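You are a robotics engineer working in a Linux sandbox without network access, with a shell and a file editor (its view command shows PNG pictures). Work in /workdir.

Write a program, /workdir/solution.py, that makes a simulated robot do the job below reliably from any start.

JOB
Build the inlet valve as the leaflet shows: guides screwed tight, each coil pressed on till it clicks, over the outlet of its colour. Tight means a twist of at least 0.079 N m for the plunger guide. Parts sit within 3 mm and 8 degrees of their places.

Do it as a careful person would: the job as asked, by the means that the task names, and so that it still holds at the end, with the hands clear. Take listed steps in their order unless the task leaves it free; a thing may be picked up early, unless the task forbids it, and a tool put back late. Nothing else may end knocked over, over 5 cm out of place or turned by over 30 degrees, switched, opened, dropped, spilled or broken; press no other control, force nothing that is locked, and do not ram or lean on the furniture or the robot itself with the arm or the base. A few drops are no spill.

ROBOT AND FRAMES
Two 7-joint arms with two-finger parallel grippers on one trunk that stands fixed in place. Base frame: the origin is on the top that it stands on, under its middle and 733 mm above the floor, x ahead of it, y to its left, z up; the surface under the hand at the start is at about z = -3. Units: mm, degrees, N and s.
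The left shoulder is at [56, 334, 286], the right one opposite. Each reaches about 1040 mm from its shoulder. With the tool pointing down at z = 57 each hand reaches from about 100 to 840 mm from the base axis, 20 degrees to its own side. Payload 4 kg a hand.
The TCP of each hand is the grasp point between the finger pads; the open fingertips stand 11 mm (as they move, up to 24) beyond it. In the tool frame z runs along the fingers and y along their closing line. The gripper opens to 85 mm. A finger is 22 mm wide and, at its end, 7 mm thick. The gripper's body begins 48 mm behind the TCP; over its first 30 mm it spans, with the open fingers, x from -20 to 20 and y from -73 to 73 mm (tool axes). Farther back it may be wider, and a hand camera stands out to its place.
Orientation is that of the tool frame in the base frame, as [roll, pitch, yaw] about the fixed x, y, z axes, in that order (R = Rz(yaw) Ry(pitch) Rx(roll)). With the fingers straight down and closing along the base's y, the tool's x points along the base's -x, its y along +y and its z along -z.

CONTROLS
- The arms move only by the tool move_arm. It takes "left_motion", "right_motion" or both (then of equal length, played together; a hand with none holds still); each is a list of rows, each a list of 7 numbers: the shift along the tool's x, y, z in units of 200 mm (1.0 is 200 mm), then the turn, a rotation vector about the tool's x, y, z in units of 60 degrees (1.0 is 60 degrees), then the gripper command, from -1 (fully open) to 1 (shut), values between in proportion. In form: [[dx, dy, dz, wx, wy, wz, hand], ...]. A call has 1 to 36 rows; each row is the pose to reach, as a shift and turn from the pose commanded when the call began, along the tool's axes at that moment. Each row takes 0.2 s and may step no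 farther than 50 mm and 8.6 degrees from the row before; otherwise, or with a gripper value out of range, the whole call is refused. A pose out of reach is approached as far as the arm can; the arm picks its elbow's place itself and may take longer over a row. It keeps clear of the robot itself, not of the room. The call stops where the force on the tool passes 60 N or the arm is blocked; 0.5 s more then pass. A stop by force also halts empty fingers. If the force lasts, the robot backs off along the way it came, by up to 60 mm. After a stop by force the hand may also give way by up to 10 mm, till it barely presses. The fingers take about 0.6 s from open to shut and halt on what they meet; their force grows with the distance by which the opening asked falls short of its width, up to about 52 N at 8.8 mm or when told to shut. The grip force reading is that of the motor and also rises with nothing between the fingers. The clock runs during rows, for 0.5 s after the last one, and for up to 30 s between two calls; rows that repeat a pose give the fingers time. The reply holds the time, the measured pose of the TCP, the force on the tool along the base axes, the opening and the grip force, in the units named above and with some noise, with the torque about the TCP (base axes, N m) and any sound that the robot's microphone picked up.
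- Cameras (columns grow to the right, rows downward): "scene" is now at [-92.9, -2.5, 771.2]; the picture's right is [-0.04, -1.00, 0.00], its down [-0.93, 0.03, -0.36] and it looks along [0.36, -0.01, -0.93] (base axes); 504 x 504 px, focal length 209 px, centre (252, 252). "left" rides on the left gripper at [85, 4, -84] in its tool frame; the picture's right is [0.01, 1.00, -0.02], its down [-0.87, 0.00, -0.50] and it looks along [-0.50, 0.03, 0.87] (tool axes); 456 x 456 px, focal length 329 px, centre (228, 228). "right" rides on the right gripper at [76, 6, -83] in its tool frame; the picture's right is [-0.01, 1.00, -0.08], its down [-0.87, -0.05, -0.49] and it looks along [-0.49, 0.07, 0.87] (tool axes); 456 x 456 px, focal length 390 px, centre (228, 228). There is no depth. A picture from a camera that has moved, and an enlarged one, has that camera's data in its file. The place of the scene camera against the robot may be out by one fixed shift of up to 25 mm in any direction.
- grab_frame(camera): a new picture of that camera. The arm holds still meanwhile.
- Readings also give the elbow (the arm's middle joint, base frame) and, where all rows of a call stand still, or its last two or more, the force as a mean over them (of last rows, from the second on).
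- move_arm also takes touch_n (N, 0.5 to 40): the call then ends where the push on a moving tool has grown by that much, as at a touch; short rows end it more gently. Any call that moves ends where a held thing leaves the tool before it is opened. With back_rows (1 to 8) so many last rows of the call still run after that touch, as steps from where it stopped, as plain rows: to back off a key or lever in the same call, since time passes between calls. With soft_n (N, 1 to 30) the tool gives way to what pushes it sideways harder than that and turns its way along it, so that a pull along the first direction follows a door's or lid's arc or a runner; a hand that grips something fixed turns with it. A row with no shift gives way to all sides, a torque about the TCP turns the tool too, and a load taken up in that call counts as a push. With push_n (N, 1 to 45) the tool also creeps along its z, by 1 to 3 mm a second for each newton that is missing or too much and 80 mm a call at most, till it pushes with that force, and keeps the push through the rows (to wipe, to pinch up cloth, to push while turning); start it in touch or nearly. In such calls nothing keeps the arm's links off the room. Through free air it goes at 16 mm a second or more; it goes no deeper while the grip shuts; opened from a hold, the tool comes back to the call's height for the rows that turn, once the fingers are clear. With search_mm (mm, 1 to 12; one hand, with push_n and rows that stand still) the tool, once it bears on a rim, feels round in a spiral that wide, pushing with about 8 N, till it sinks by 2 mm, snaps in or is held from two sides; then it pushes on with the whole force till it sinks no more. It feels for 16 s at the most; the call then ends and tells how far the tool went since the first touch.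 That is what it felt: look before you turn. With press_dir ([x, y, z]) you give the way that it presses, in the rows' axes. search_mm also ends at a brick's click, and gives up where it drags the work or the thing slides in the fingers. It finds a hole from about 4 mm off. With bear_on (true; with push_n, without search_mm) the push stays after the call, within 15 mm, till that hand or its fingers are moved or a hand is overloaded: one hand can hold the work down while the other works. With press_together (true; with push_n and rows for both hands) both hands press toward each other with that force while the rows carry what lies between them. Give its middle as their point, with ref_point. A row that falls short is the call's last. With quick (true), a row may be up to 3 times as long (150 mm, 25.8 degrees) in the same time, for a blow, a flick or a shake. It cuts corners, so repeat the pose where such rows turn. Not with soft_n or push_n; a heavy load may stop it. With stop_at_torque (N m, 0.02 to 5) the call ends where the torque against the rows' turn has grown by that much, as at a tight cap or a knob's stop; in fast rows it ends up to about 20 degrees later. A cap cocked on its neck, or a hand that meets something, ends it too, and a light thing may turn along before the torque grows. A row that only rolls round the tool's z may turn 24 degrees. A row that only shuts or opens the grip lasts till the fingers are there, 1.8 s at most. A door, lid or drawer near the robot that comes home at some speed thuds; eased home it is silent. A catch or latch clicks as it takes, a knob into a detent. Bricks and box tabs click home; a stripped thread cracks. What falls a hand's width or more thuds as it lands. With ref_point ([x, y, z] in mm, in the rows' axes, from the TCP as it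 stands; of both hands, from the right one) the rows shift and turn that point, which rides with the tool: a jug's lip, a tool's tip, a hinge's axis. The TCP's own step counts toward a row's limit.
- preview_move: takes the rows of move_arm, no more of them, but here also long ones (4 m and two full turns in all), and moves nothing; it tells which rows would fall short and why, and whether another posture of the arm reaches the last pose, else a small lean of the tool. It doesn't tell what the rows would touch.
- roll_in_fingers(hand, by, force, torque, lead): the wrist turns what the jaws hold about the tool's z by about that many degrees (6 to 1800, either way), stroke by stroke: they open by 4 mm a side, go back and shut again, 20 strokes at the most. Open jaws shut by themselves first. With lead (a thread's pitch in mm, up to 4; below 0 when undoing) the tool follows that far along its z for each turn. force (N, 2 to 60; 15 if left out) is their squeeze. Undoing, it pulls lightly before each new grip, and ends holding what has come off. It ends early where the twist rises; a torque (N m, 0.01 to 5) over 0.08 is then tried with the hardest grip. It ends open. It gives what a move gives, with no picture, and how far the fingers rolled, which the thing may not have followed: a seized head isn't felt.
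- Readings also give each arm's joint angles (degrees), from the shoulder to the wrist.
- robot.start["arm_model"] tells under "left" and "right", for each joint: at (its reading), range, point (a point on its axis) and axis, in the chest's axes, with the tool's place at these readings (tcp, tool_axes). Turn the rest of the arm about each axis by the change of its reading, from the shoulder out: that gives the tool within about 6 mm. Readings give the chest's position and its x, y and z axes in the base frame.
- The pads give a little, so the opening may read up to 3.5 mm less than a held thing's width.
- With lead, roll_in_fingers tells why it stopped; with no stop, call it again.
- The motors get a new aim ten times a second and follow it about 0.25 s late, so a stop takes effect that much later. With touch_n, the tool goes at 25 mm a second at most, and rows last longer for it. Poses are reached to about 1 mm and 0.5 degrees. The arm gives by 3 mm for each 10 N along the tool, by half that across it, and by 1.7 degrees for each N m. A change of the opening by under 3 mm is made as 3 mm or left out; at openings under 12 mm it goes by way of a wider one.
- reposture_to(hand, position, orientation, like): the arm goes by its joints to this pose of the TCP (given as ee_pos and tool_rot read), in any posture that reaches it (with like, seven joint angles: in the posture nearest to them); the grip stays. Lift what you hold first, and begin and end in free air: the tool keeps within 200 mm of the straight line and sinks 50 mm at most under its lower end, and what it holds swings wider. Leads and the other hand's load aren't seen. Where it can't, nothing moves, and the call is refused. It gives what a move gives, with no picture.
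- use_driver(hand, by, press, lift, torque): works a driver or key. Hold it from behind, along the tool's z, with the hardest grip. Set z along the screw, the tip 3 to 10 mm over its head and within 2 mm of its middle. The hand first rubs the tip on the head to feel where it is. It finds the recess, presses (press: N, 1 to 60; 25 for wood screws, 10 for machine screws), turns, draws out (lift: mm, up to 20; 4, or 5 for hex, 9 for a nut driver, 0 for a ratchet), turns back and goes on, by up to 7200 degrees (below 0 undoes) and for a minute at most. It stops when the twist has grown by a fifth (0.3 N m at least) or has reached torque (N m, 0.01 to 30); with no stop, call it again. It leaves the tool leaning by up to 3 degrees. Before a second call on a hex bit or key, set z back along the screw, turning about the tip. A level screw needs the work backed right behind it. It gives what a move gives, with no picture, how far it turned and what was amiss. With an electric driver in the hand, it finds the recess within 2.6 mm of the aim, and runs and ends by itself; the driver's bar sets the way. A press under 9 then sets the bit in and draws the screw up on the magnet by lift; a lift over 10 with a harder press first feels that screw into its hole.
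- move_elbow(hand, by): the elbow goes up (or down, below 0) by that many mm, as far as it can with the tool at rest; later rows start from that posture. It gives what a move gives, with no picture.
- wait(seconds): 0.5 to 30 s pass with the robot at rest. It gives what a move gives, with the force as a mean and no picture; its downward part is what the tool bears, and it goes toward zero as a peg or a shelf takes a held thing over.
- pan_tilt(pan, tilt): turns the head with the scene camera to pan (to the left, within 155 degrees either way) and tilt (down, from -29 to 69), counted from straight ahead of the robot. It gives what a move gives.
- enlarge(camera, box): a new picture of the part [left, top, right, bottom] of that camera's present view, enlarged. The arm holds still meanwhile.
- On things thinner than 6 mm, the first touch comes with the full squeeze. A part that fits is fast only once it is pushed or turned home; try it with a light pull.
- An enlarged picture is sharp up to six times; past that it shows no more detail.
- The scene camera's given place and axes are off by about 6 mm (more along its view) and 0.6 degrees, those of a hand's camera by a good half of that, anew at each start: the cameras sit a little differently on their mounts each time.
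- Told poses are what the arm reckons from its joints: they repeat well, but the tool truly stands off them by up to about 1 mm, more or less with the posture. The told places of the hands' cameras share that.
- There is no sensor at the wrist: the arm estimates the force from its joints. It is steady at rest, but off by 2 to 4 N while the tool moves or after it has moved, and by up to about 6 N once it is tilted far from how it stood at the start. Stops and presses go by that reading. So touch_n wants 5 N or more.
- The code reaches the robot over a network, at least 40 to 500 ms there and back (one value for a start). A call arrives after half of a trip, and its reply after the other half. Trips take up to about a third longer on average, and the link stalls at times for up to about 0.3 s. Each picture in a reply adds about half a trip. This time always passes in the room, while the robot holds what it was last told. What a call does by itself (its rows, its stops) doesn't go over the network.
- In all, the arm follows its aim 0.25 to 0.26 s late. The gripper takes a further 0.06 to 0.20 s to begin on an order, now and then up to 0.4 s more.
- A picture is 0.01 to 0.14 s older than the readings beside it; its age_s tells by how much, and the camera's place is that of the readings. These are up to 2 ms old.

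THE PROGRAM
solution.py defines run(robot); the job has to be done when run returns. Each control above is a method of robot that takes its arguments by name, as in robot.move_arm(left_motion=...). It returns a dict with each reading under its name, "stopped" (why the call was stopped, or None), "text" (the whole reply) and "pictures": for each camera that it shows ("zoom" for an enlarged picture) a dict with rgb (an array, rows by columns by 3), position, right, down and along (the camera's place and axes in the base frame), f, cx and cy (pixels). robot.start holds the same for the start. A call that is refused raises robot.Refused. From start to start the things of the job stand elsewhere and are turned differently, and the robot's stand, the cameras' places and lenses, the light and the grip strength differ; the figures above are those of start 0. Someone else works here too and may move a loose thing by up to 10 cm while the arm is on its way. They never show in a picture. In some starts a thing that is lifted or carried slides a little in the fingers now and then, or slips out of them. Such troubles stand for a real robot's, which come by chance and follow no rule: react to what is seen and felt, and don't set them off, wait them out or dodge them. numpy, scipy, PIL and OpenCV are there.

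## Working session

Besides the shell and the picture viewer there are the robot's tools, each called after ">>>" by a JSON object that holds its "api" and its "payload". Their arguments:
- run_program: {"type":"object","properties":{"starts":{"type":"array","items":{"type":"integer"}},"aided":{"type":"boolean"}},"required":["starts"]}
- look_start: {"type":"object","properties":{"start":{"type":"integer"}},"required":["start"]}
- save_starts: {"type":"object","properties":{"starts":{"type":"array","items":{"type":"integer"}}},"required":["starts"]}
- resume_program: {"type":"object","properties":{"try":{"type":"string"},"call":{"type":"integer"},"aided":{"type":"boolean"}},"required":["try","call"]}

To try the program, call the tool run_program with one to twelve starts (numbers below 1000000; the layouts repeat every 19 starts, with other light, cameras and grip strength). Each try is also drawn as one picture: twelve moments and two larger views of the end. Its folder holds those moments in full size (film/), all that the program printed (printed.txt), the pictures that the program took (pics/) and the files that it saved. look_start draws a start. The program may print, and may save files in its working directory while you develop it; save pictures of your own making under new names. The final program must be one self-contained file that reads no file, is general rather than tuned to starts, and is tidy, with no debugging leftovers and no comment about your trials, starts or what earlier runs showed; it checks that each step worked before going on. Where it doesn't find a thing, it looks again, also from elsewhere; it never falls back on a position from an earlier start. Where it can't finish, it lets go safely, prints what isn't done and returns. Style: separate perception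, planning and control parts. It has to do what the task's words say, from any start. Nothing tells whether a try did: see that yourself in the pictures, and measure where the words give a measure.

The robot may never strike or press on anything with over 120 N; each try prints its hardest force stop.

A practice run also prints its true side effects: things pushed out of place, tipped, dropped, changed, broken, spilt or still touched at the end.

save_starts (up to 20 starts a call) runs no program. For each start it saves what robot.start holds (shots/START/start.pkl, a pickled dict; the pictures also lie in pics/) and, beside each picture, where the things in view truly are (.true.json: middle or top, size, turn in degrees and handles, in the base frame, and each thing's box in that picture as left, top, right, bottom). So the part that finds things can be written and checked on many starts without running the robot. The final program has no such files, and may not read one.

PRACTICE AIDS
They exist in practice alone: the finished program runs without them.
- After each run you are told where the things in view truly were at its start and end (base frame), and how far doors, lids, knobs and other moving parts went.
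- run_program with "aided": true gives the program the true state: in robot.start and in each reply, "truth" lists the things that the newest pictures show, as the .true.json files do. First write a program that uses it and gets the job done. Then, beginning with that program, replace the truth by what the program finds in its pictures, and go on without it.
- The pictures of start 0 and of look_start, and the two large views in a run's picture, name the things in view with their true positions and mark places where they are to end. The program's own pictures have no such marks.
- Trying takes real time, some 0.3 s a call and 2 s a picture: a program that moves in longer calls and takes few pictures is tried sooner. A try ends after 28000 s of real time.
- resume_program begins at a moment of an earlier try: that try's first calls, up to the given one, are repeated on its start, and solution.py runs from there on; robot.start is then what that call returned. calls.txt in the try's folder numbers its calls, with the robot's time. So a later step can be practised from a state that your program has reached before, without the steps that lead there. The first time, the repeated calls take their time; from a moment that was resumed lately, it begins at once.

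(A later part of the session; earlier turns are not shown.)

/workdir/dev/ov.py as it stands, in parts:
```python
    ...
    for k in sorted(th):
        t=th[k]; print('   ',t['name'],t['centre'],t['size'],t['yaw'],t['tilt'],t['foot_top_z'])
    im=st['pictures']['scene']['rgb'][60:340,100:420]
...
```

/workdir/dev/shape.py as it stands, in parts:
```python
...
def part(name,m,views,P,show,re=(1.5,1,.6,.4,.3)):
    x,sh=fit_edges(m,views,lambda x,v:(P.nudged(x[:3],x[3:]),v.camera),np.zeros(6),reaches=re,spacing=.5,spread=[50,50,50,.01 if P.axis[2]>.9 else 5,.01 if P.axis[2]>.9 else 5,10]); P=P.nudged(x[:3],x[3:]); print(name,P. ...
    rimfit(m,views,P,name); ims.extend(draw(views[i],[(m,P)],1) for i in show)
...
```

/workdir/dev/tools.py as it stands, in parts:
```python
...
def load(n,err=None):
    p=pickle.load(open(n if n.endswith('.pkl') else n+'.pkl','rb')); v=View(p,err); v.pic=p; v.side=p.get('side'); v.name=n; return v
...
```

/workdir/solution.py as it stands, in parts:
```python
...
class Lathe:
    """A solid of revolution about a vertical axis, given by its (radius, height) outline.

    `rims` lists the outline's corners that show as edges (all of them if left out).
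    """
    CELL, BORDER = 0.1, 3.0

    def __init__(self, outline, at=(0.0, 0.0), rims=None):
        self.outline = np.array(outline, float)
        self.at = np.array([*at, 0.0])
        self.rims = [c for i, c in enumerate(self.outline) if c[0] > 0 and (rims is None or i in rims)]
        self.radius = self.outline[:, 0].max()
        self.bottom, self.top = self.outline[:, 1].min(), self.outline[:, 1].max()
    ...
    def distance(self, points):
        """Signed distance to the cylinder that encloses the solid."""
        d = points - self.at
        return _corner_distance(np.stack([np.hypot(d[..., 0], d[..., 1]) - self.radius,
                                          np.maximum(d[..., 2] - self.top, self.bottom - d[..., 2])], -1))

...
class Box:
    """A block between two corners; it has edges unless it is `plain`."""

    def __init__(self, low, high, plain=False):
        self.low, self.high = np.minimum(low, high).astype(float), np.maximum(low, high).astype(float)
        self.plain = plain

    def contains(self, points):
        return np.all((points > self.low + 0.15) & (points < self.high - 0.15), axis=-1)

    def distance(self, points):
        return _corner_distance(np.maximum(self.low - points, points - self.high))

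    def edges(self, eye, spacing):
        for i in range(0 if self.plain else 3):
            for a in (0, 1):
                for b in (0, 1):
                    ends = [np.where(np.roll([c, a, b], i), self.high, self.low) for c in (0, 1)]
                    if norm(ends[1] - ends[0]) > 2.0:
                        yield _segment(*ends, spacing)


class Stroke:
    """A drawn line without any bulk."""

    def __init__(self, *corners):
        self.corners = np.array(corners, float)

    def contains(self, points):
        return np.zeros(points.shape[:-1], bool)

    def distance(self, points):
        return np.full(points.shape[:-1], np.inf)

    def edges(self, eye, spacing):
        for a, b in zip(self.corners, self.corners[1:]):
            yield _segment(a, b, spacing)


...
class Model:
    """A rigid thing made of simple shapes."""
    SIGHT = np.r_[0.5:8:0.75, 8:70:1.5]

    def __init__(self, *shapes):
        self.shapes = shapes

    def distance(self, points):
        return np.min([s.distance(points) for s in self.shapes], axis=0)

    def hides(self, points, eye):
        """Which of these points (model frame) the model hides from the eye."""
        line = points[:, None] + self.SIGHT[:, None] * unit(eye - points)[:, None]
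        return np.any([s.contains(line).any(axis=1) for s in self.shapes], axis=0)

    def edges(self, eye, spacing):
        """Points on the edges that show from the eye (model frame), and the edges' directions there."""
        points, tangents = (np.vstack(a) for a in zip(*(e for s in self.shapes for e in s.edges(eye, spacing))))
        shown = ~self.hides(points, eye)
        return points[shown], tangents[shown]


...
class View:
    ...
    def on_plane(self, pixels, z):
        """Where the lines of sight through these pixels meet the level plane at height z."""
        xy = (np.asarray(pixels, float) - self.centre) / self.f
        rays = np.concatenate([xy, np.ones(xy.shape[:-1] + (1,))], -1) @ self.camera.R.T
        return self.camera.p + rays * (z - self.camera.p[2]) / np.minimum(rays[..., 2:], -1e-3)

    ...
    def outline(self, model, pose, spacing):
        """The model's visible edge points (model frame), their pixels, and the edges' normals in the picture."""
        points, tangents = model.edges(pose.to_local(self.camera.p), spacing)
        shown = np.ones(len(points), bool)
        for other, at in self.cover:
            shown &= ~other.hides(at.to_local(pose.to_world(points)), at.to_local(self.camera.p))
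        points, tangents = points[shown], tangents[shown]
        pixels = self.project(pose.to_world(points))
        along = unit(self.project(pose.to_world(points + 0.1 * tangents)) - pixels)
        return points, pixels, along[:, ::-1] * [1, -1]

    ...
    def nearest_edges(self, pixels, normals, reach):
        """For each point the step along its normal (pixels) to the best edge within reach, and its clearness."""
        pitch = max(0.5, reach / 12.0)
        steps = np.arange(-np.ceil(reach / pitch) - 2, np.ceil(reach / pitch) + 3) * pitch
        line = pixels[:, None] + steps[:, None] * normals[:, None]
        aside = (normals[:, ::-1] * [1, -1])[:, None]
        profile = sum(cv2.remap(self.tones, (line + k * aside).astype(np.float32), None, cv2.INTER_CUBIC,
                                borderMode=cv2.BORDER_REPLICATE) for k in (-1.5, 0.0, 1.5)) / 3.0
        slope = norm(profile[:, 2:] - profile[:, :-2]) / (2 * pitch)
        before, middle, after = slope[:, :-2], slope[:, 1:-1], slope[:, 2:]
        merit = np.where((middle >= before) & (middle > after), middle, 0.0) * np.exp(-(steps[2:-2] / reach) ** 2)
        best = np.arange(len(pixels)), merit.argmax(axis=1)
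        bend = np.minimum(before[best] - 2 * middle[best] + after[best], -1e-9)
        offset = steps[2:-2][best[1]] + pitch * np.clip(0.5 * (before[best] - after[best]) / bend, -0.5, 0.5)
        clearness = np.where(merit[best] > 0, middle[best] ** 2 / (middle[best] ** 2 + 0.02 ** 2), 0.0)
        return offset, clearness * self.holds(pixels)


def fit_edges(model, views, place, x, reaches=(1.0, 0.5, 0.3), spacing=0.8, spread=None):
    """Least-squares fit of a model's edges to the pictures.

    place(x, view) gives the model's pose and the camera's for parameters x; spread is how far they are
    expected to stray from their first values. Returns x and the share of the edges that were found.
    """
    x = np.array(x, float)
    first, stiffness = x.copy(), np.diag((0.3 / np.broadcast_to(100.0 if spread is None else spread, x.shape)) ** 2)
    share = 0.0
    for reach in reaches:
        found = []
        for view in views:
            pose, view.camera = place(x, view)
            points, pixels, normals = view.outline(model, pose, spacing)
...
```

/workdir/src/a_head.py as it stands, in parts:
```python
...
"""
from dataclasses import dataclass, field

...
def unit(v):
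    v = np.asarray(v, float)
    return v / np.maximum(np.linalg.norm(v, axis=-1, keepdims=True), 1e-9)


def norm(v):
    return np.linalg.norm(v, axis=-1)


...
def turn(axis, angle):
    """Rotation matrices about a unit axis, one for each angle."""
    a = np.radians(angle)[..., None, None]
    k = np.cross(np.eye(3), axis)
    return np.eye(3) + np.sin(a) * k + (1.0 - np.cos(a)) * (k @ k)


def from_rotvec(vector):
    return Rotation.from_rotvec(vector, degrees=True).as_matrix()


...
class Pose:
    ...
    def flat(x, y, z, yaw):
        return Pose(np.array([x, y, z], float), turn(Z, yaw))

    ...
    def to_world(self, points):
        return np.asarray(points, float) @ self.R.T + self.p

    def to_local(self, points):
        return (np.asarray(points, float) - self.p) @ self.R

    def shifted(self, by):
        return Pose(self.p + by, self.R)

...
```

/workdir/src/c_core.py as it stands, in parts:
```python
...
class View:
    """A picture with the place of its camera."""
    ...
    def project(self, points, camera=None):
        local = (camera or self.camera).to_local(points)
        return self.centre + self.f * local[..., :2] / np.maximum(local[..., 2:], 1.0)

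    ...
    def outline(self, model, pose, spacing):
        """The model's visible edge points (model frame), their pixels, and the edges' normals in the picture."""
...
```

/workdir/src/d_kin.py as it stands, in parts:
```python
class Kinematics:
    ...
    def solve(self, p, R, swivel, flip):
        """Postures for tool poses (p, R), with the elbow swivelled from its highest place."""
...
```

View /workdir/dev/m.png

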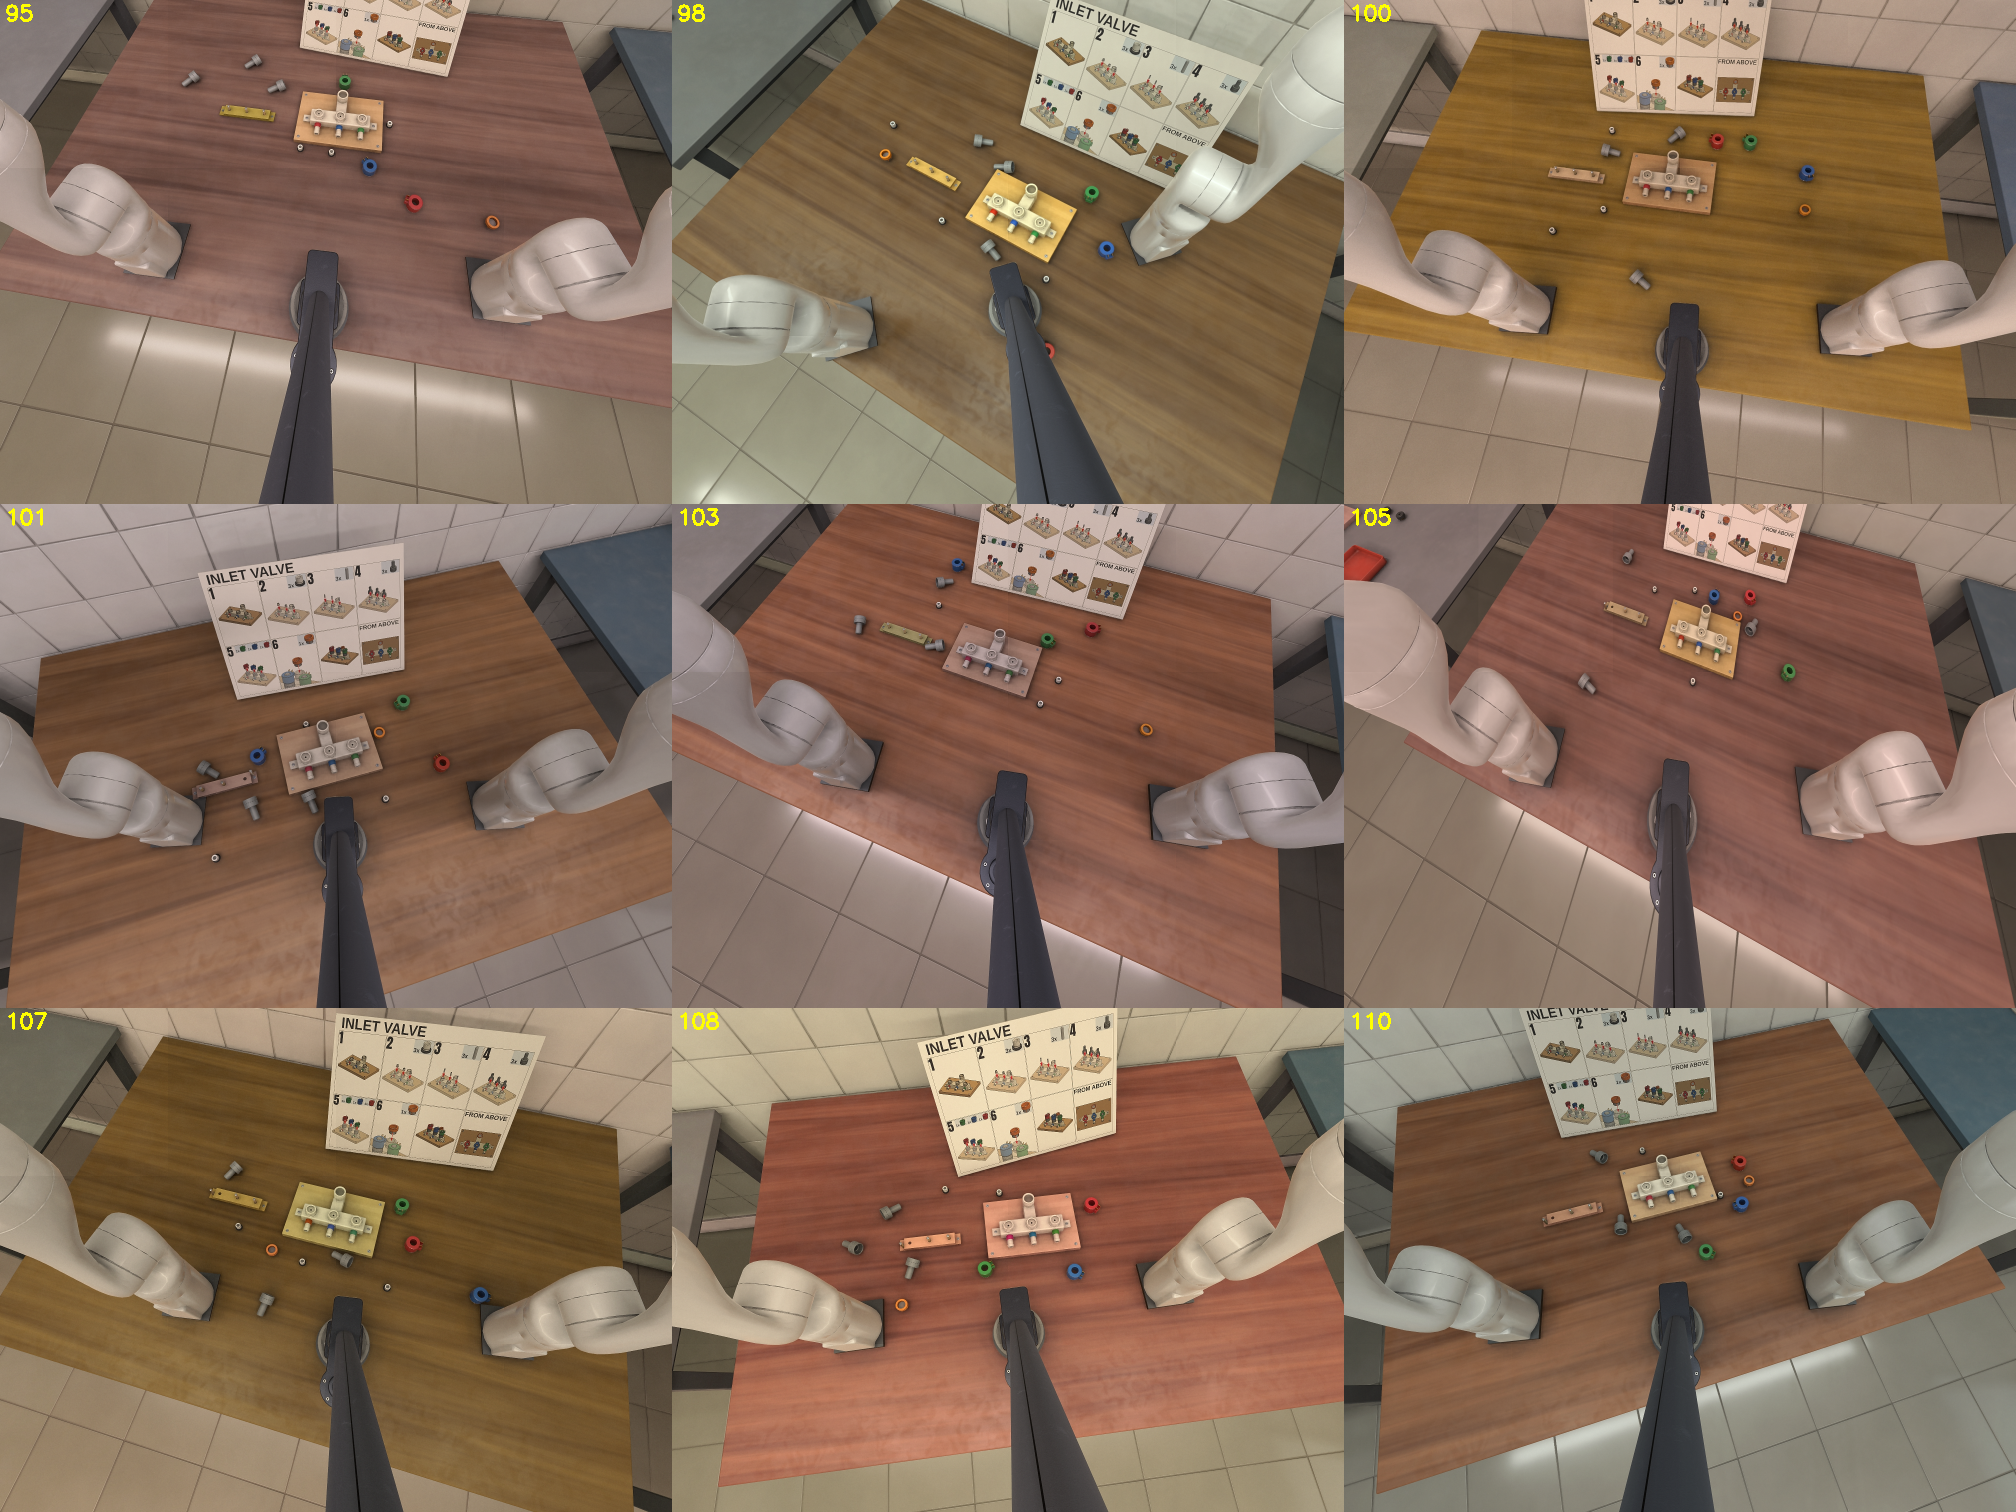

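```bash
cd /workdir; mkdir -p old; cp -r src old/src_v0; cat > src/b_shapes.py <<'E'


# ======================================================================== shapes


class Lathe:
    """A solid of revolution about a vertical axis, given by its (radius, height) outline.

    `rims` lists the outline's corners that show as edges (all of them if left out).
    """
    CELL, BORDER = 0.1, 3.0

    def __init__(self, outline, at=(0.0, 0.0), rims=None):
        self.outline = np.array(outline, float)
        self.at = np.array([*at, 0.0])
        self.rims = [c for i, c in enumerate(self.outline) if c[0] > 0 and (rims is None or i in rims)]
        self.radius = self.outline[:, 0].max()
        self.bottom, self.top = self.outline[:, 1].min(), self.outline[:, 1].max()
        self.origin = np.array([0.0, self.bottom - self.BORDER])
        cells = np.rint((self.outline - self.origin) / self.CELL).astype(np.int32)
        section = np.zeros(cells.max(axis=0)[::-1] + 2, np.uint8)
        cv2.fillPoly(section, [cells], 1)
        self.section = ndimage.binary_erosion(np.pad(section, ((0, 0), (2, 0)), "edge"), iterations=2)[:, 2:]

    def contains(self, points):
        d = points - self.at
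        cells = np.stack([d[..., 2] - self.origin[1], np.hypot(d[..., 0], d[..., 1])]) / self.CELL + 0.5
        rows, cols = (np.clip(c, 0, n - 1).astype(int) for c, n in zip(cells, self.section.shape))
        return self.section[rows, cols]

    def distance(self, points):
        """Signed distance to the cylinder that encloses the solid."""
        d = points - self.at
        return corner_distance(np.stack([np.hypot(d[..., 0], d[..., 1]) - self.radius,
                                         np.maximum(d[..., 2] - self.top, self.bottom - d[..., 2])], -1))

    def hulls(self):
        rings = [self.at + r * circle(16) + z * Z for r, z in self.outline]
        return [np.vstack(pair) for pair in zip(rings, rings[1:])]

    def edges(self, eye, spacing):
        for r, z in self.rims:
            out = circle(max(12, int(2 * np.pi * r / spacing)))
            yield self.at + r * out + z * Z, out[:, [1, 0, 2]] * [-1, 1, 0]
        off = (eye - self.at)[:2]
        for (r, z0), (r1, z1) in zip(self.outline, self.outline[1:]):
            if r == r1 and 0 < r < norm(off) and z1 - z0 > 2.0:
                for sign in (-1, 1):
                    a = np.arctan2(off[1], off[0]) + sign * np.arccos(r / norm(off))
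                    foot = self.at + r * np.array([np.cos(a), np.sin(a), 0.0])
                    yield segment(foot + z0 * Z, foot + z1 * Z, spacing)


class Box:
    """A block between two corners; it has edges unless it is `plain`."""

    def __init__(self, low, high, plain=False):
        self.low, self.high = np.minimum(low, high).astype(float), np.maximum(low, high).astype(float)
        self.corners = np.where(np.indices((2, 2, 2)).reshape(3, 8).T, self.high, self.low)
        self.plain = plain

    def contains(self, points):
        return np.all((points > self.low + 0.15) & (points < self.high - 0.15), axis=-1)

    def distance(self, points):
        return corner_distance(np.maximum(self.low - points, points - self.high))

    def hulls(self):
        return [self.corners]

    def edges(self, eye, spacing):
        for i, bit in product(range(0 if self.plain else 8), (1, 2, 4)):
            if not i & bit and norm(self.corners[i + bit] - self.corners[i]) > 2.0:
                yield segment(self.corners[i], self.corners[i + bit], spacing)

    def surface(self, spacing):
        counts = np.ceil((self.high - self.low) / spacing).astype(int)
        grid = np.indices(counts + 1).reshape(3, -1).T / counts
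        return self.low + (self.high - self.low) * grid[np.any(grid % 1 == 0, axis=1)]


class Stroke:
    """A drawn line without any bulk."""

    def __init__(self, a, b):
        self.a, self.b = np.array([a, b], float)

    def contains(self, points):
        return np.zeros(points.shape[:-1], bool)

    def distance(self, points):
        return np.full(points.shape[:-1], np.inf)

    def hulls(self):
        return []

    def edges(self, eye, spacing):
        yield segment(self.a, self.b, spacing)


class Model:
    """A rigid thing made of simple shapes."""
    SIGHT = np.r_[0.5:8:0.75, 8:70:1.5]

    def __init__(self, *shapes):
        self.shapes = shapes
        self.hulls = [hull for shape in shapes for hull in shape.hulls()]
        corners = np.vstack(self.hulls)
        self.middle = (corners.min(axis=0) + corners.max(axis=0)) / 2
        self.radius = norm(corners - self.middle).max()

    def distance(self, points):
        return np.min([s.distance(points) for s in self.shapes], axis=0)

    def hides(self, points, eye):
        """Which of these points (model frame) the model hides from the eye."""
        toward = unit(eye - points)
        start = np.maximum(norm(points - self.middle) - self.radius, 0.0)[:, None]
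        line = points[:, None] + (start + self.SIGHT)[..., None] * toward[:, None]
        return np.any([s.contains(line).any(axis=1) for s in self.shapes], axis=0)

    def edges(self, eye, spacing):
        """Points on the edges that show from the eye (model frame), and the edges' directions there."""
        points, tangents = (np.vstack(a) for a in zip(*(e for s in self.shapes for e in s.edges(eye, spacing))))
        shown = ~self.hides(points, eye)
        return points[shown], tangents[shown]


def corner_distance(beyond):
    return norm(np.maximum(beyond, 0.0)) + np.minimum(beyond.max(axis=-1), 0.0)


def circle(n):
    a = np.linspace(0, 2 * np.pi, n, endpoint=False)
    return np.column_stack([np.cos(a), np.sin(a), 0 * a])


def segment(a, b, spacing):
    n = max(2, int(norm(b - a) / spacing))
    return a + np.outer((np.arange(n) + 0.5) / n, b - a), np.tile(unit(b - a), (n, 1))
E
sed -i 's/^from dataclasses import dataclass, field/from dataclasses import dataclass, field\nfrom itertools import product/' src/a_head.py
cat > dev/lv.py <<'E'
import sys
exec(open('/workdir/old/src_v0/a_head.py').read()); exec(open('/workdir/old/src_v0/b_shapes.py').read()); exec(open('/workdir/old/src_v0/c_core.py').read())
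import pickle
# leaflet geometry from mosaic 96 and 107
for n in (96,107,101):
    m=pickle.load(open(f'/workdir/data/m{n}.pkl','rb')); print([t for t in m['truth'] if 'leaf' in t['name']], m['position'], m['f'])
E
python dev/lv.py; ls runs/010_start0 runs/005_start0 | grep pkl | tr '\n' ' '
```

```text
[] [-76.4  -3.8 784.2] 1102.9
[] [-90.5   7.7 773.2] 1103.8
[] [-84.8  -4.6 777.1] 1099.6
body0.pkl body1.pkl body2.pkl body3.pkl body4.pkl coil0.pkl coil1.pkl coil2.pkl dia0.pkl dia1.pkl gui0.pkl gui1.pkl gui2.pkl plu0.pkl plu1.pkl siev0.pkl siev1.pkl bodyR0.pkl bodyR1.pkl bodyR2.pkl bodyR3.pkl bodyR4.pkl bodyR5.pkl bodyR6.pkl bodyR7.pkl grip27.pkl grip50.pkl grip6.pkl grip85.pkl gripside.pkl siev2.pkl siev3.pkl 
```

```bash
cd /workdir; cat >> dev/lv.py <<'E'
from scipy.optimize import least_squares
np.set_printoptions(suppress=True,precision=1)
m=pickle.load(open('/workdir/data/m96.pkl','rb')); v=View(m)
px=np.array([(875,383),(1353,348.5),(828,13)],float)
def corners(x):
    P=Pose.flat(x[0],x[1],-1.5,x[2])@Pose(np.zeros(3),turn(Y,x[3]))
    return P,P.to_world([[0,x[4],0],[0,-x[4],0],[0,x[4],x[5]]])
r=least_squares(lambda x:(v.project(corners(x)[1])-px).ravel(),[500,-80,0,27,210,297]); print(r.x)
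P=corners(r.x)[0]
for q in [(884,375),(1345,343),(866,226),(1359,196),(845,57),(1373,25),(1001,367),(1117,359),(1231,351)]:
    d=np.r_[(np.array(q)-v.centre)/v.f,1]@v.camera.R.T; o=P.to_local(v.camera.p); d=d@P.R; print(o-d*o[0]/d[0])
cv2.imwrite('/workdir/dev/m.png',np.hstack([cv2.resize(m['rgb'][460:700,660:1250,::-1],None,fx=3,fy=3,interpolation=cv2.INTER_CUBIC)]))
E
python dev/lv.py | tail -10
```

```text
[ 479.9 -104.3    2.4   28.6  210.   300.7]
[  0.  201.5   7. ]
[   0.  -202.2    5.9]
[  0.  201.4 139.9]
[   0.  -200.2  137.9]
[  0.  201.7 269.6]
[   0.  -196.3  270.3]
[  0.  100.5   6.6]
[ 0.  -0.6  6.3]
[   0.  -100.9    6.1]
```

View /workdir/dev/m.png

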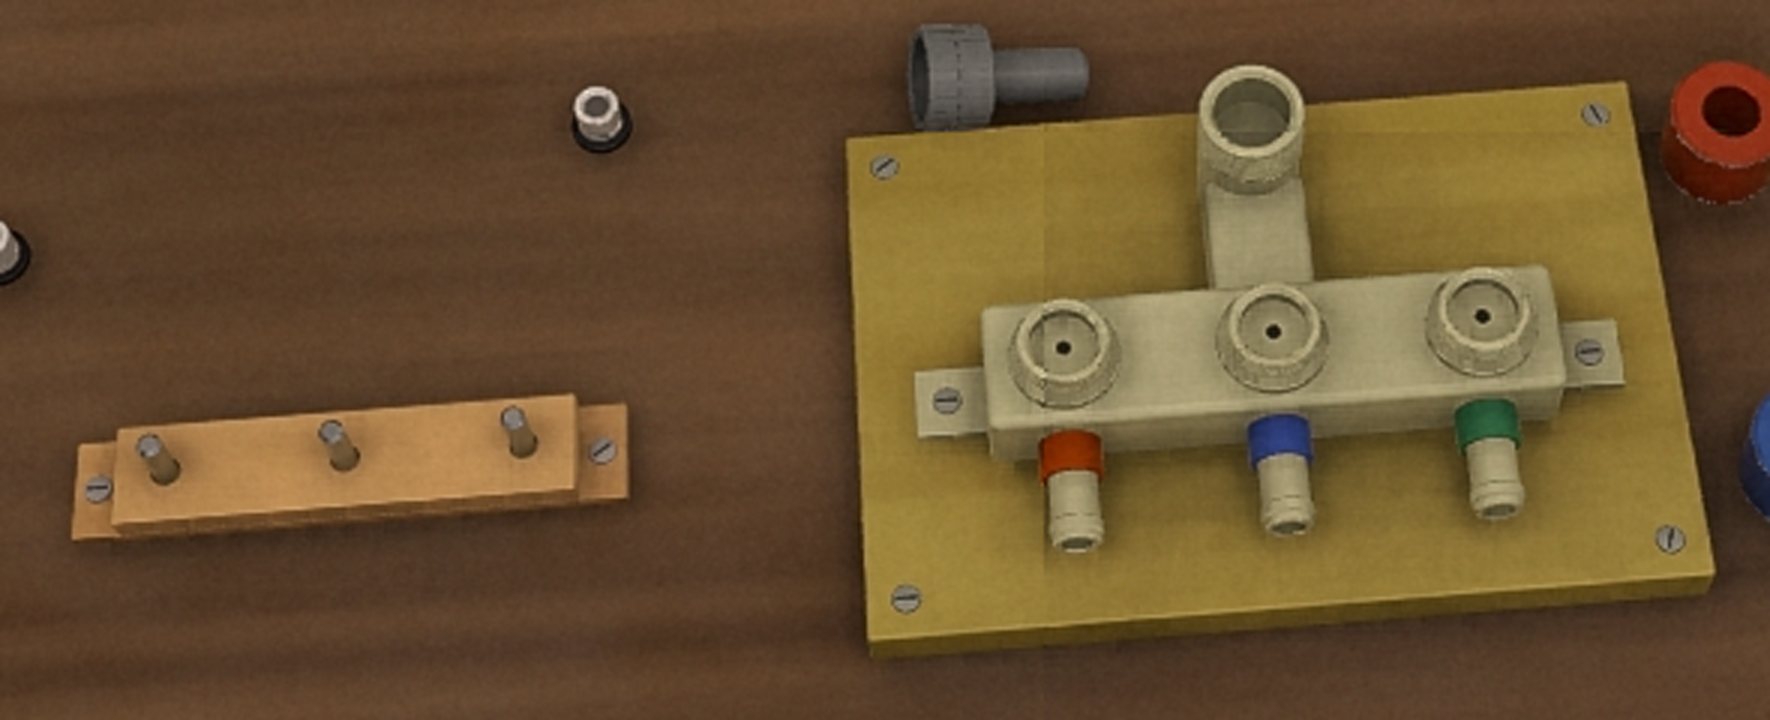

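```bash
cd /workdir; cat > src/b2_kit.py <<'E'


# ======================================================================== the kit and the robot's bulk

# The valve's frame lies on the table under the middle seat, with x toward the inlet.
SEATS = [np.array([0.0, y, 0.0]) for y in (52.45, 0.0, -52.45)]
INLET = np.array([58.1, 0.0, 0.0])
COLLAR = np.array([-22.5, 0.0, 35.0])
BOARD = Box((-60.7, -106.4, 0), (80.8, 106.4, 13.3))
VALVE = Model(
    *[Lathe([(0, 39.5), (13.95, 39.5), (13.95, 42.3), (11.25, 42.3), (11.15, 51), (9.6, 51.3), (8.6, 50.2),
             (8.6, 46.3), (1.85, 46.3), (0, 46.3)], seat[:2], rims=(4, 5, 6, 8)) for seat in SEATS],
    Lathe([(0, 14), (13.2, 14), (13.2, 57.5), (11.7, 57.7), (10.6, 56), (10.6, 44), (0, 44)], INLET[:2], (2, 3, 4)),
    BOARD, Box((-17.2, -72.3, 13), (17.2, 72.3, 39.3)), Box((17, -13.3, 13), (50, 13.3, 35)),
    Box((-11, -90, 13), (11, 90, 17), plain=True),
    *[Box(seat + (-46, -7.8, 19), seat + (-17, 7.8, 35.5), plain=True) for seat in SEATS])

RACK = Model(Box((-13.3, -58.6, 0), (13.3, 58.6, 11.3)), Box((-13.3, 58, 0), (13.3, 70.9, 3.6)),
             Box((-13.3, -58, 0), (13.3, -70.9, 3.6)))
RACK_FLOOR = 4.0

# The leaflet's frame lies in the middle of its lower edge, with z up the sheet.
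LEAFLET_LEAN = Pose(np.zeros(3), turn(Y, 28.0))
LEAFLET = Model(Box((0, -210, 0), (1, 210, 299)),
                *[Stroke((0, y, 7), (0, y, 270)) for y in (-201, -100.5, 0, 100.5, 201)],
                *[Stroke((0, -201, z), (0, 201, z)) for z in (7, 139, 270)])
LEAFLET_STAND = Model(Box((0, -210, 0), (195, 210, 60)), Box((80, -210, 0), (195, 210, 150)),
                      Box((130, -210, 0), (195, 210, 265)))


@dataclass(eq=False)
class Kind:
    """A kind of part. Heights count from its foot, as it stands the right way up."""
    name: str
    body: Lathe
    colours: tuple
    tilts: tuple        # the tilts at which it can rest on a table
    width: float        # where it is gripped from above
    hold: float         # height of the fingertips in that grip
    squeeze: float      # by how much the opening asked falls short of the width
    side_width: float   # where it is gripped from the side
    waist: float        # a grip from the side stays below this height
    entry: float        # its foot's height over the table where it first meets the valve
    home: float         # and where it comes to sit
    extras: tuple = ()

    def __post_init__(self):
        self.shell = Model(self.body)
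        self.model = Model(self.body, *self.extras)
        self.length = self.body.top

    def resting(self, x, y, level, yaw, tilt):
        """Its pose when it rests on a level with its middle over (x, y)."""
        R = turn(Y, tilt)
        low = (np.vstack(self.shell.hulls) @ R[2]).min()
        return Pose.flat(x, y, level, yaw) @ Pose(np.array([-R[0, 2] * self.length / 2, 0.0, -low]), R)


DIAPHRAGM = Kind(
    "diaphragm", Lathe([(0, 0), (8.25, 0), (8.25, 3.2), (5.9, 3.2), (5.9, 13.5), (5.4, 14), (4.35, 14), (3.4, 13),
                        (3.4, 6), (0, 6)], rims=(1, 2, 3, 4, 6, 7)),
    ("plain",), (0, 103, 180), width=11.4, hold=7.5, squeeze=5.0, side_width=16.0, waist=5.0, entry=51.3, home=46.3)
PLUNGER = Kind(
    "plunger", Lathe([(0, 0), (2.1, 0), (3.1, 1.3), (3.1, 24.7), (2.1, 26), (0, 26)]),
    ("plain",), (0, 90), width=6.0, hold=15.0, squeeze=4.0, side_width=6.0, waist=12.0, entry=60.3, home=52.3)
GUIDE = Kind(
    "guide", Lathe([(12, 0), (14.1, 0), (14.1, 17.5), (7.2, 17.5), (7.2, 44.3), (5.6, 46), (0, 46), (0, 43), (4, 43),
                    (4, 18), (6.5, 12), (12, 12)], rims=range(6)),
    ("plain",), (0, 103), width=14.4, hold=26.0, squeeze=9.0, side_width=27.0, waist=18.0, entry=51.3, home=46.2)
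COIL = Kind(
    "coil", Lathe([(7.55, 0), (14.6, 0), (15.7, 1.3), (15.7, 24.8), (14.5, 26), (7.9, 26), (7.55, 25.5)],
                  rims=(0, 2, 3, 4, 6)),
    ("red", "green", "blue"), (0, 90, 180), width=30.5, hold=10.0, squeeze=10.0, side_width=30.5, waist=10.0,
    entry=89.3, home=61.0,
    extras=(Box((15, -8.3, 9), (21.6, 8.3, 22)), Box((15.6, 4.2, 22), (21.2, 5, 30)),
            Box((15.6, -4.2, 22), (21.2, -5, 30))))
SIEVE = Kind(
    "sieve", Lathe([(0, 0), (9.5, 0), (9.5, 11), (12.5, 11), (12.5, 20), (8.2, 20), (8.2, 11), (0, 11)],
                   rims=(1, 3, 4, 5)),
    ("orange",), (0, 90, 180), width=24.0, hold=13.0, squeeze=5.0, side_width=18.5, waist=9.0, entry=57.7, home=46.7)
KINDS = (DIAPHRAGM, PLUNGER, GUIDE, COIL, SIEVE)

MAST = Model(Lathe([(0, 0), (48, 0), (48, 55), (0, 55)]), Lathe([(0, 0), (34, 0), (34, 100), (0, 100)]),
             Box((-95, -24, 98), (77, 24, 117)))


def fingertip(opening):
    """How far the fingertips stand beyond the TCP."""
    return np.sqrt(57.5 ** 2 - (opening / 2 - 5.5) ** 2) - 33.0


def hand_boxes(opening):
    """The gripper and its camera in the tool frame, fingertips first."""
    y, z = opening / 2, fingertip(opening)
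    finger = [((-11, y, z - 38), (11, y + 7, z)), ((-7, y + 7, z - 42), (7, y + 14, z - 8)),
              ((-13, y, z - 56), (13, y + 35, z - 40)), ((-10, 30, -97), (10, 76, z - 56))]
    boxes = [Box(np.multiply(low, (1, s, 1)), np.multiply(high, (1, s, 1))) for low, high in finger for s in (1, -1)]
    return boxes + [Box((-20, -42, -100), (20, 42, -48)), Box((-56, -15, -126), (-30, 15, -86)),
                    Box((-38, -38, -175), (38, 38, -100)), Box((66, -17, -137), (100, 17, -86)),
                    Box((0, -48, -175), (80, 48, -137))]
E
cat > src/c_core.py <<'E'


# ======================================================================== perception


class View:
    """A picture with the place of its camera. `cover` lists (model, pose) of things that may block the sight."""
    TONES = np.array([[0.33, 0.33, 0.33], [1.0, -1.0, 0.0], [0.4, 0.4, -0.8]], np.float32)

    def __init__(self, rgb, camera, f, centre, cover=()):
        self.rgb, self.camera, self.f, self.centre = np.asarray(rgb, np.float32), camera, f, np.asarray(centre, float)
        self.told, self.cover = camera, list(cover)
        self.size = np.array(self.rgb.shape[1::-1])
        self.tones = np.log(cv2.GaussianBlur(self.rgb, (0, 0), 0.7) + 0.25 * self.rgb.mean() + 1.0) @ self.TONES.T

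    @staticmethod
    def of(picture, error=Pose(np.zeros(3))):
        axes = Rotation.from_matrix(np.array([picture["right"], picture["down"], picture["along"]], float).T)
        view = View(picture["rgb"], Pose(np.array(picture["position"], float), axes.as_matrix()), picture["f"],
                    (picture["cx"] - 0.5, picture["cy"] - 0.5))
        view.camera = view.told @ error
        return view

    def project(self, points, camera=None):
        local = (camera or self.camera).to_local(points)
        return self.centre + self.f * local[..., :2] / np.maximum(local[..., 2:], 1.0)

    def on_plane(self, pixels, z):
        """Where the lines of sight through these pixels meet the level plane at height z."""
        xy = (np.asarray(pixels, float) - self.centre) / self.f
        rays = np.concatenate([xy, np.ones(xy.shape[:-1] + (1,))], -1) @ self.camera.R.T
        return self.camera.p + rays * (z - self.camera.p[2]) / np.minimum(rays[..., 2:], -1e-3)

    def pixels_per_mm(self, point):
        return self.f / max(self.camera.to_local(point)[2], 1.0)

    def holds(self, pixels, border=2.0):
        return np.all((pixels > border) & (pixels < self.size - 1 - border), axis=-1)

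    def levelled(self, z, scale, low, high):
        """The same sight redrawn as from straight above: a rectangle on the level z, at `scale` pixels a mm."""
        eye = self.camera.p
        camera, f, centre = Pose(eye, np.array([-Y, -X, -Z]).T), scale * (eye[2] - z), scale * (high - eye[:2])[::-1]
        rows, cols = np.indices(np.ceil(scale * (high - low)).astype(int))
        pixels = self.project(np.dstack([high[0] - rows / scale, high[1] - cols / scale, np.full(rows.shape, z)]))
        shrink = self.f / (eye[2] - z) / scale
        source = cv2.GaussianBlur(self.rgb, (0, 0), 0.35 * shrink) if shrink > 1.5 else self.rgb
        rgb = cv2.remap(source, pixels.astype(np.float32), None, cv2.INTER_LINEAR, borderMode=cv2.BORDER_REPLICATE)
        view = View(rgb, camera, f, centre, self.cover)
        view.shown = self.holds(pixels, 0.0)
        return view

    def silhouette(self, model, pose, grow=0):
        mask = np.zeros(self.size[::-1], np.uint8)
        for hull in model.hulls:
            points = pose.to_world(hull)
            if self.camera.to_local(points)[:, 2].min() > 5.0:
                cv2.fillConvexPoly(mask, cv2.convexHull(np.rint(8 * self.project(points)).astype(np.int32)), 1, shift=3)
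        return (cv2.dilate(mask, disc(grow)) if grow else mask) > 0

    def outline(self, model, pose, spacing, covered=True):
        """The model's visible edge points (model frame), their pixels, and the edges' normals in the picture."""
        points, tangents = model.edges(pose.to_local(self.camera.p), spacing)
        for other, at in self.cover if covered else ():
            shown = ~other.hides(at.to_local(pose.to_world(points)), at.to_local(self.camera.p))
            points, tangents = points[shown], tangents[shown]
        pixels = self.project(pose.to_world(points))
        along = unit(self.project(pose.to_world(points + 0.1 * tangents)) - pixels)
        return points, pixels, along[:, ::-1] * [1, -1]

    @cached_property
    def edge_field(self):
        """Edge directions as doubled-angle vectors, of a length near 1 at a clear edge."""
        gx, gy = (cv2.Sobel(self.tones, -1, *d, scale=0.125) for d in ((1, 0), (0, 1)))
        xx, xy, yy = ((a * b).sum(axis=2) for a, b in ((gx, gx), (gx, gy), (gy, gy)))
        floor = max(0.02 ** 2, 6.0 * float(np.median(xx + yy)))
        return cv2.GaussianBlur(np.dstack([xx - yy, 2 * xy]) / (xx + yy + floor)[..., None], (0, 0), 0.6)

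    def agreement(self, pixels, normals, reach):
        """How well these edge points lie on the picture's edges, for every shift of up to `reach` pixels."""
        corner = np.floor(pixels.min(axis=0)).astype(int)
        cols, rows = np.rint(pixels - corner).astype(int).T
        template = np.zeros((rows.max() + 1, cols.max() + 1, 2), np.float32)
        nx, ny = normals.T
        np.add.at(template, (rows, cols), np.column_stack([nx * nx - ny * ny, 2 * nx * ny]) / len(pixels))
        window = cv2.warpAffine(self.edge_field, np.column_stack([np.eye(2), reach - corner]),
                                np.add(template.shape[1::-1], 2 * reach), flags=cv2.INTER_NEAREST)
        return cv2.matchTemplate(window, template, cv2.TM_CCORR)

    def match(self, model, pose, reach, spacing=1.5):
        """The best level shift of a model within `reach` mm: its score and the shifted pose."""
        _, pixels, normals = self.outline(model, pose, spacing, covered=False)
        middle = pose.to_world(model.middle)
        steps = int(np.ceil(reach * self.pixels_per_mm(middle)))
        _, score, _, best = cv2.minMaxLoc(self.agreement(pixels, normals, steps))
        return score, pose.shifted(self.on_plane(self.project(middle) + best - steps, middle[2]) - middle)

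    def nearest_edges(self, pixels, normals, reach):
        """For each point the step along its normal (pixels) to the best edge within reach, and its clearness."""
        pitch = max(0.5, reach / 12.0)
        steps = np.arange(-np.ceil(reach / pitch) - 2, np.ceil(reach / pitch) + 3) * pitch
        line = pixels[:, None] + steps[:, None] * normals[:, None]
        aside = (normals[:, ::-1] * [1, -1])[:, None]
        profile = sum(cv2.remap(self.tones, (line + k * aside).astype(np.float32), None, cv2.INTER_CUBIC,
                                borderMode=cv2.BORDER_REPLICATE) for k in (-1.5, 0.0, 1.5)) / 3.0
        slope = norm(profile[:, 2:] - profile[:, :-2]) / (2 * pitch)
        before, middle, after = slope[:, :-2], slope[:, 1:-1], slope[:, 2:]
        merit = np.where((middle >= before) & (middle > after), middle, 0.0) * np.exp(-(steps[2:-2] / reach) ** 2)
        best = np.arange(len(pixels)), merit.argmax(axis=1)
        bend = np.minimum(before[best] - 2 * middle[best] + after[best], -1e-9)
        offset = steps[2:-2][best[1]] + pitch * np.clip(0.5 * (before[best] - after[best]) / bend, -0.5, 0.5)
        clearness = np.where(merit[best] > 0, middle[best] ** 2 / (middle[best] ** 2 + 0.02 ** 2), 0.0)
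        return offset, clearness * self.holds(pixels)


def disc(radius):
    return cv2.getStructuringElement(cv2.MORPH_ELLIPSE, (2 * int(radius) + 1,) * 2)


def fit_edges(model, views, place, x, spread, reaches=(1.0, 0.5, 0.3), spacing=0.8):
    """Least-squares fit of a model's edges to the pictures.

    place(x, view) gives the model's pose and the camera's for parameters x; spread is how far they are
    expected to stray from their first values. Returns x and the share of the edges that were found.
    """
    x = np.array(x, float)
    first, stiffness = x.copy(), np.diag((0.3 / np.array(spread, float)) ** 2)
    share = 0.0
    for reach in reaches:
        found = []
        for view in views:
            pose, view.camera = place(x, view)
            points, pixels, normals = view.outline(model, pose, spacing)
            inside = view.holds(pixels)
            if inside.sum() >= 8:
                points, pixels, normals = points[inside], pixels[inside], normals[inside]
                scale = view.pixels_per_mm(pose.p)
                offset, clear = view.nearest_edges(pixels, normals, max(reach * scale, 1.5))
                found.append((view, points, pixels + offset[:, None] * normals, normals / scale, clear, scale))
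        if not found:
            return x, 0.0

        def misses(values):
            placed = [place(values, f[0]) for f in found]
            return np.concatenate([np.sum((view.project(pose.to_world(points), camera) - goal) * normals, axis=1)
                                   for (view, points, goal, normals, *_), (pose, camera) in zip(found, placed)])

        clearness = np.concatenate([f[4] for f in found])
        grain = np.concatenate([np.full(len(f[4]), max(0.25 * reach, 0.4 / f[5])) for f in found])
        miss = misses(x)
        J = np.column_stack([(misses(x + 0.01 * e) - miss) / 0.01 for e in np.eye(len(x))])
        step = np.zeros(len(x))
        for widen in (4.0, 2.0, 1.5, 1.0, 1.0):
            weight = clearness / (1.0 + ((miss + J @ step) / (widen * grain)) ** 2) ** 2
            step = -np.linalg.solve(J.T @ (weight[:, None] * J) + stiffness,
                                    J.T @ (weight * miss) + stiffness @ (x - first))
        x += step
        share = float(np.mean(clearness * (np.abs(miss + J @ step) < 2.0 * grain)))
    return x, share


def fit_pose(view, model, pose, shift, rotation, frame=np.eye(3), **options):
    """Refines a model's pose; shift and rotation say how far it may stray along and about the frame's axes."""
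    middle = pose.to_world(model.middle)

    def moved(x):
        R = from_rotvec(frame @ x[3:])
        return Pose(middle + frame @ x[:3] + R @ (pose.p - middle), R @ pose.R)

    x, share = fit_edges(model, [view], lambda x, v: (moved(x), v.camera), np.zeros(6),
                         np.maximum([*shift, *rotation], 1e-3), **options)
    return moved(x), share
E
sed -i 's/^from itertools import product/from functools import cached_property\nfrom itertools import product/' src/a_head.py
cat > src/c2_find.py <<'E'


WORK_LOW, WORK_HIGH = np.array([-260.0, -620.0]), np.array([780.0, 620.0])


def find_fixture(view, model, table, yaws, lean=Pose(np.zeros(3)), taken=()):
    """Searches the whole table for a large thing: by its low edges first, then by all of them."""
    coarse = view.levelled(table, 0.3, WORK_LOW, WORK_HIGH)
    fine = view.levelled(table, 0.6, WORK_LOW, WORK_HIGH)
    for other, at in taken:
        coarse.edge_field[coarse.silhouette(other, at, 2)] = 0.0
    middle, reach = np.array([300.0, 0.0, table]), int(0.3 * 520)
    guesses = []
    for yaw in yaws:
        pose = Pose.flat(*middle, yaw) @ lean
        points, pixels, normals = coarse.outline(model, pose, 3.0)
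        low = pose.to_world(points)[:, 2] < table + 45.0
        scores = coarse.agreement(pixels[low], normals[low], reach)
        for _ in range(3):
            _, score, _, best = cv2.minMaxLoc(scores)
            cv2.circle(scores, best, 10, -1.0, -1)
            shift = coarse.on_plane(coarse.project(middle) + best - reach, table) - middle
            guesses.append((score, pose.shifted(shift)))
    matches = [fine.match(model, pose, 10.0, 3.0) for _, pose in sorted(guesses, key=lambda g: -g[0])[:40]]
    fits = [fit_pose(view, model, pose, (20, 20, 0), (0, 0, 10), reaches=(6.0, 3.0, 1.5, 1.0), spacing=2.5)
            for _, pose in sorted(matches, key=lambda m: -m[0])[:4]]
    return max(fits, key=lambda fit: fit[1])
E
cat > dev/env.py <<'E'
import os
for _f in ('a_head','b_shapes','b2_kit','c_core','c2_find','d_kin','d2_plan','e_ctrl','f_job'):
    _p=f'/workdir/src/{_f}.py'
    if os.path.exists(_p): exec(compile(open(_p).read(),_p,'exec'))
import pickle,time,glob,sys,json
np.set_printoptions(suppress=True,precision=2,linewidth=200)
def draw(view,items,k=1,gamma=0.8,sp=3):
    im=cv2.resize((255*(np.clip(view.rgb,0,255)/255)**gamma).astype(np.uint8),None,fx=k,fy=k,interpolation=cv2.INTER_CUBIC if k>1 else cv2.INTER_AREA)[...,::-1].copy()
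    for m,pose in items:
        _,px,_=view.outline(m,pose,max(0.8,sp/k/view.pixels_per_mm(pose.p)))
        for u,v in (px+.5)*k-.5:
            if abs(u)<5000 and abs(v)<5000: cv2.circle(im,(int(round(u*8)),int(round(v*8))),5,(0,255,0),-1,cv2.LINE_AA,3)
    return im
def sheet(ims,cols,out='/workdir/dev/m.png'):
    h=max(i.shape[0] for i in ims); w=max(i.shape[1] for i in ims)
    ims=[cv2.copyMakeBorder(i,0,h-i.shape[0],0,w-i.shape[1],0) for i in ims]
    while len(ims)%cols: ims.append(ims[0]*0)
    cv2.imwrite(out,np.vstack([np.hstack(ims[i:i+cols]) for i in range(0,len(ims),cols)]))
def label(im,t,at=(4,16)): cv2.putText(im,str(t),at,0,.55,(0,255,255),1); return im
def mosaic(n):
    m=pickle.load(open(f'/workdir/data/m{n}.pkl','rb')); v=View.of(m); v.m=m
    v.table=float(np.mean([t['foot_top_z'][0] for t in m['truth'] if 'coil' in t['name']])); return v
E
cat > dev/t_fix.py <<'E'
exec(open('/workdir/dev/env.py').read())
res={}
for n in range(95,114):
    v=mosaic(n); t=time.time()
    V,sv=find_fixture(v,VALVE,-5,range(0,360,4)); t1=time.time()
    Lf,sl=find_fixture(v,LEAFLET,-5,np.arange(-70,71,2),LEAFLET_LEAN,[(VALVE,V)]); t2=time.time()
    K,sk=find_fixture(v,RACK,-5,range(0,180,4),taken=[(VALVE,V),(LEAFLET,Lf)])
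    pl=np.array([x['centre'] for x in v.m['truth'] if 'plunger'==x['name'][-7:]])
    print(n,'V',V.p[:2],round(V.yaw,1),round(sv,2),'L',Lf.p[:2],round(Lf.yaw),round(sl,2),'K',K.p[:2],round(K.yaw),round(sk,2),np.round(K.to_local(pl)[:,:2]).tolist(),'t %.1f %.1f %.1f'%(t1-t,t2-t1,time.time()-t2))
    res[n]=[(a.p,a.R) for a in (V,K,Lf)]
pickle.dump(res,open('/workdir/data/fix.pkl','wb'))
E
python dev/t_fix.py
```

```text
95 V [379.42   0.05] -2.2 0.48 L [591.91 -74.85] -9 0.72 K [389.4  233.54] 178 0.7 [[-0.0, -35.0], [-1.0, 10.0], [-1.0, 55.0]] t 3.1 1.4 0.7
96 V [266.19 -59.56] 2.1 0.5 L [ 482.34 -102.97] 2 0.67 K [258.51 175.55] 2 0.74 [[7.0, 57.0], [6.0, 12.0], [6.0, -33.0]] t 3.1 1.4 0.7
97 V [320.93 -41.36] -9.0 0.52 L [ 540.64 -137.17] -8 0.83 K [358.82 187.23] 171 0.61 [[17.0, -56.0], [16.0, -10.0], [14.0, 53.0]] t 3.0 1.4 0.7
98 V [186.11 -78.22] -43.3 0.36 L [ 287.02 -301.1 ] -43 0.42 K [353.28  86.59] 135 0.75 [[3.0, -59.0], [3.0, -14.0], [5.0, 31.0]] t 3.1 1.5 0.7
99 V [280.42  47.38] 7.7 0.47 L [491.89  73.46] 10 0.61 K [249.39 280.96] 8 0.78 [[-10.0, 60.0], [-11.0, 15.0], [-11.0, -31.0]] t 3.1 1.5 0.8
100 V [344.4  45.2] -6.6 0.43 L [568.01  40.89] 0 0.47 K [-130.68   18.98] 88 0.65 [[336.0, -520.0], [291.0, -519.0], [245.0, -517.0]] t 3.1 1.5 0.8
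101 V [159.86   5.57] 13.9 0.42 L [343.77  12.87] 8 0.44 K [-162.05   20.85] 88 0.61 [[279.0, -274.0], [235.0, -286.0], [177.0, -309.0]] t 3.2 1.4 0.7
102 V [241.5   18.41] -12.6 0.44 L [457.84  54.49] -11 0.55 K [288.61 240.65] 168 0.51 [[-1.0, -65.0], [-1.0, -20.0], [-1.0, 25.0]] t 3.2 1.5 0.8
103 V [320.77  63.59] -12.0 0.46 L [531.63 -44.69] -9 0.57 K [371.81 287.27] 167 0.57 [[-13.0, -70.0], [-14.0, -25.0], [-14.0, 20.0]] t 3.2 1.5 0.7
104 V [292.39  17.4 ] 11.8 0.45 L [503.37 -18.84] 12 0.49 K [244.56 247.49] 12 0.8 [[-8.0, 42.0], [-8.0, -3.0], [-4.0, -64.0]] t 3.2 1.5 0.8
105 V [325.42 -60.78] -10.8 0.41 L [ 558.22 -128.51] -10 0.76 K [-188.57   -7.64] 90 0.66 [[249.0, -589.0], [184.0, -582.0], [140.0, -572.0]] t 3.3 1.5 0.8
106 V [248.7  -28.44] 0.1 0.46 L [474.59 -73.24] 4 0.55 K [-84.87 -42.79] 101 0.63 [[258.0, -385.0], [194.0, -384.0], [150.0, -377.0]] t 3.2 1.5 0.7
107 V [246.14  32.54] -7.3 0.46 L [ 440.92 -133.84] -3 0.57 K [283.44 264.88] 171 0.57 [[-10.0, -81.0], [-14.0, -19.0], [-15.0, 26.0]] t 3.2 1.5 0.8
108 V [221.88 -83.4 ] -0.9 0.51 L [ 424.24 -135.99] 10 0.55 K [-80.48  -7.48] 91 0.61 [[235.0, -316.0], [174.0, -319.0], [129.0, -318.0]] t 3.1 1.5 0.8
109 V [312.03  -2.61] 11.5 0.52 L [516.02 121.87] 19 0.45 K [265.14 229.17] 12 0.82 [[-9.0, 49.0], [-9.0, 4.0], [-9.0, -41.0]] t 3.3 1.6 0.8
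110 V [330.62  -0.7 ] 11.0 0.47 L [533.26  57.7 ] 5 0.52 K [-151.29  164.64] 10 0.63 [[436.0, 39.0], [443.0, -22.0], [442.0, -67.0]] t 3.3 1.5 0.8
111 V [347.57  48.98] 5.1 0.62 L [559.14 105.13] 8 0.49 K [325.49 284.48] 5 0.88 [[5.0, 23.0], [4.0, -22.0], [3.0, -67.0]] t 3.1 1.5 0.8
112 V [251.21  42.31] 0.1 0.43 L [454.22 120.35] -12 0.51 K [-177.7    -9.84] 90 0.54 [[347.0, -449.0], [302.0, -448.0], [257.0, -447.0]] t 3.2 1.5 0.8
113 V [306.11  19.47] -7.7 0.41 L [534.37  38.21] -8 0.61 K [330.01 246.9 ] 174 0.51 [[4.0, -63.0], [3.0, 0.0], [-0.0, 63.0]] t 3.2 1.5 0.8
```

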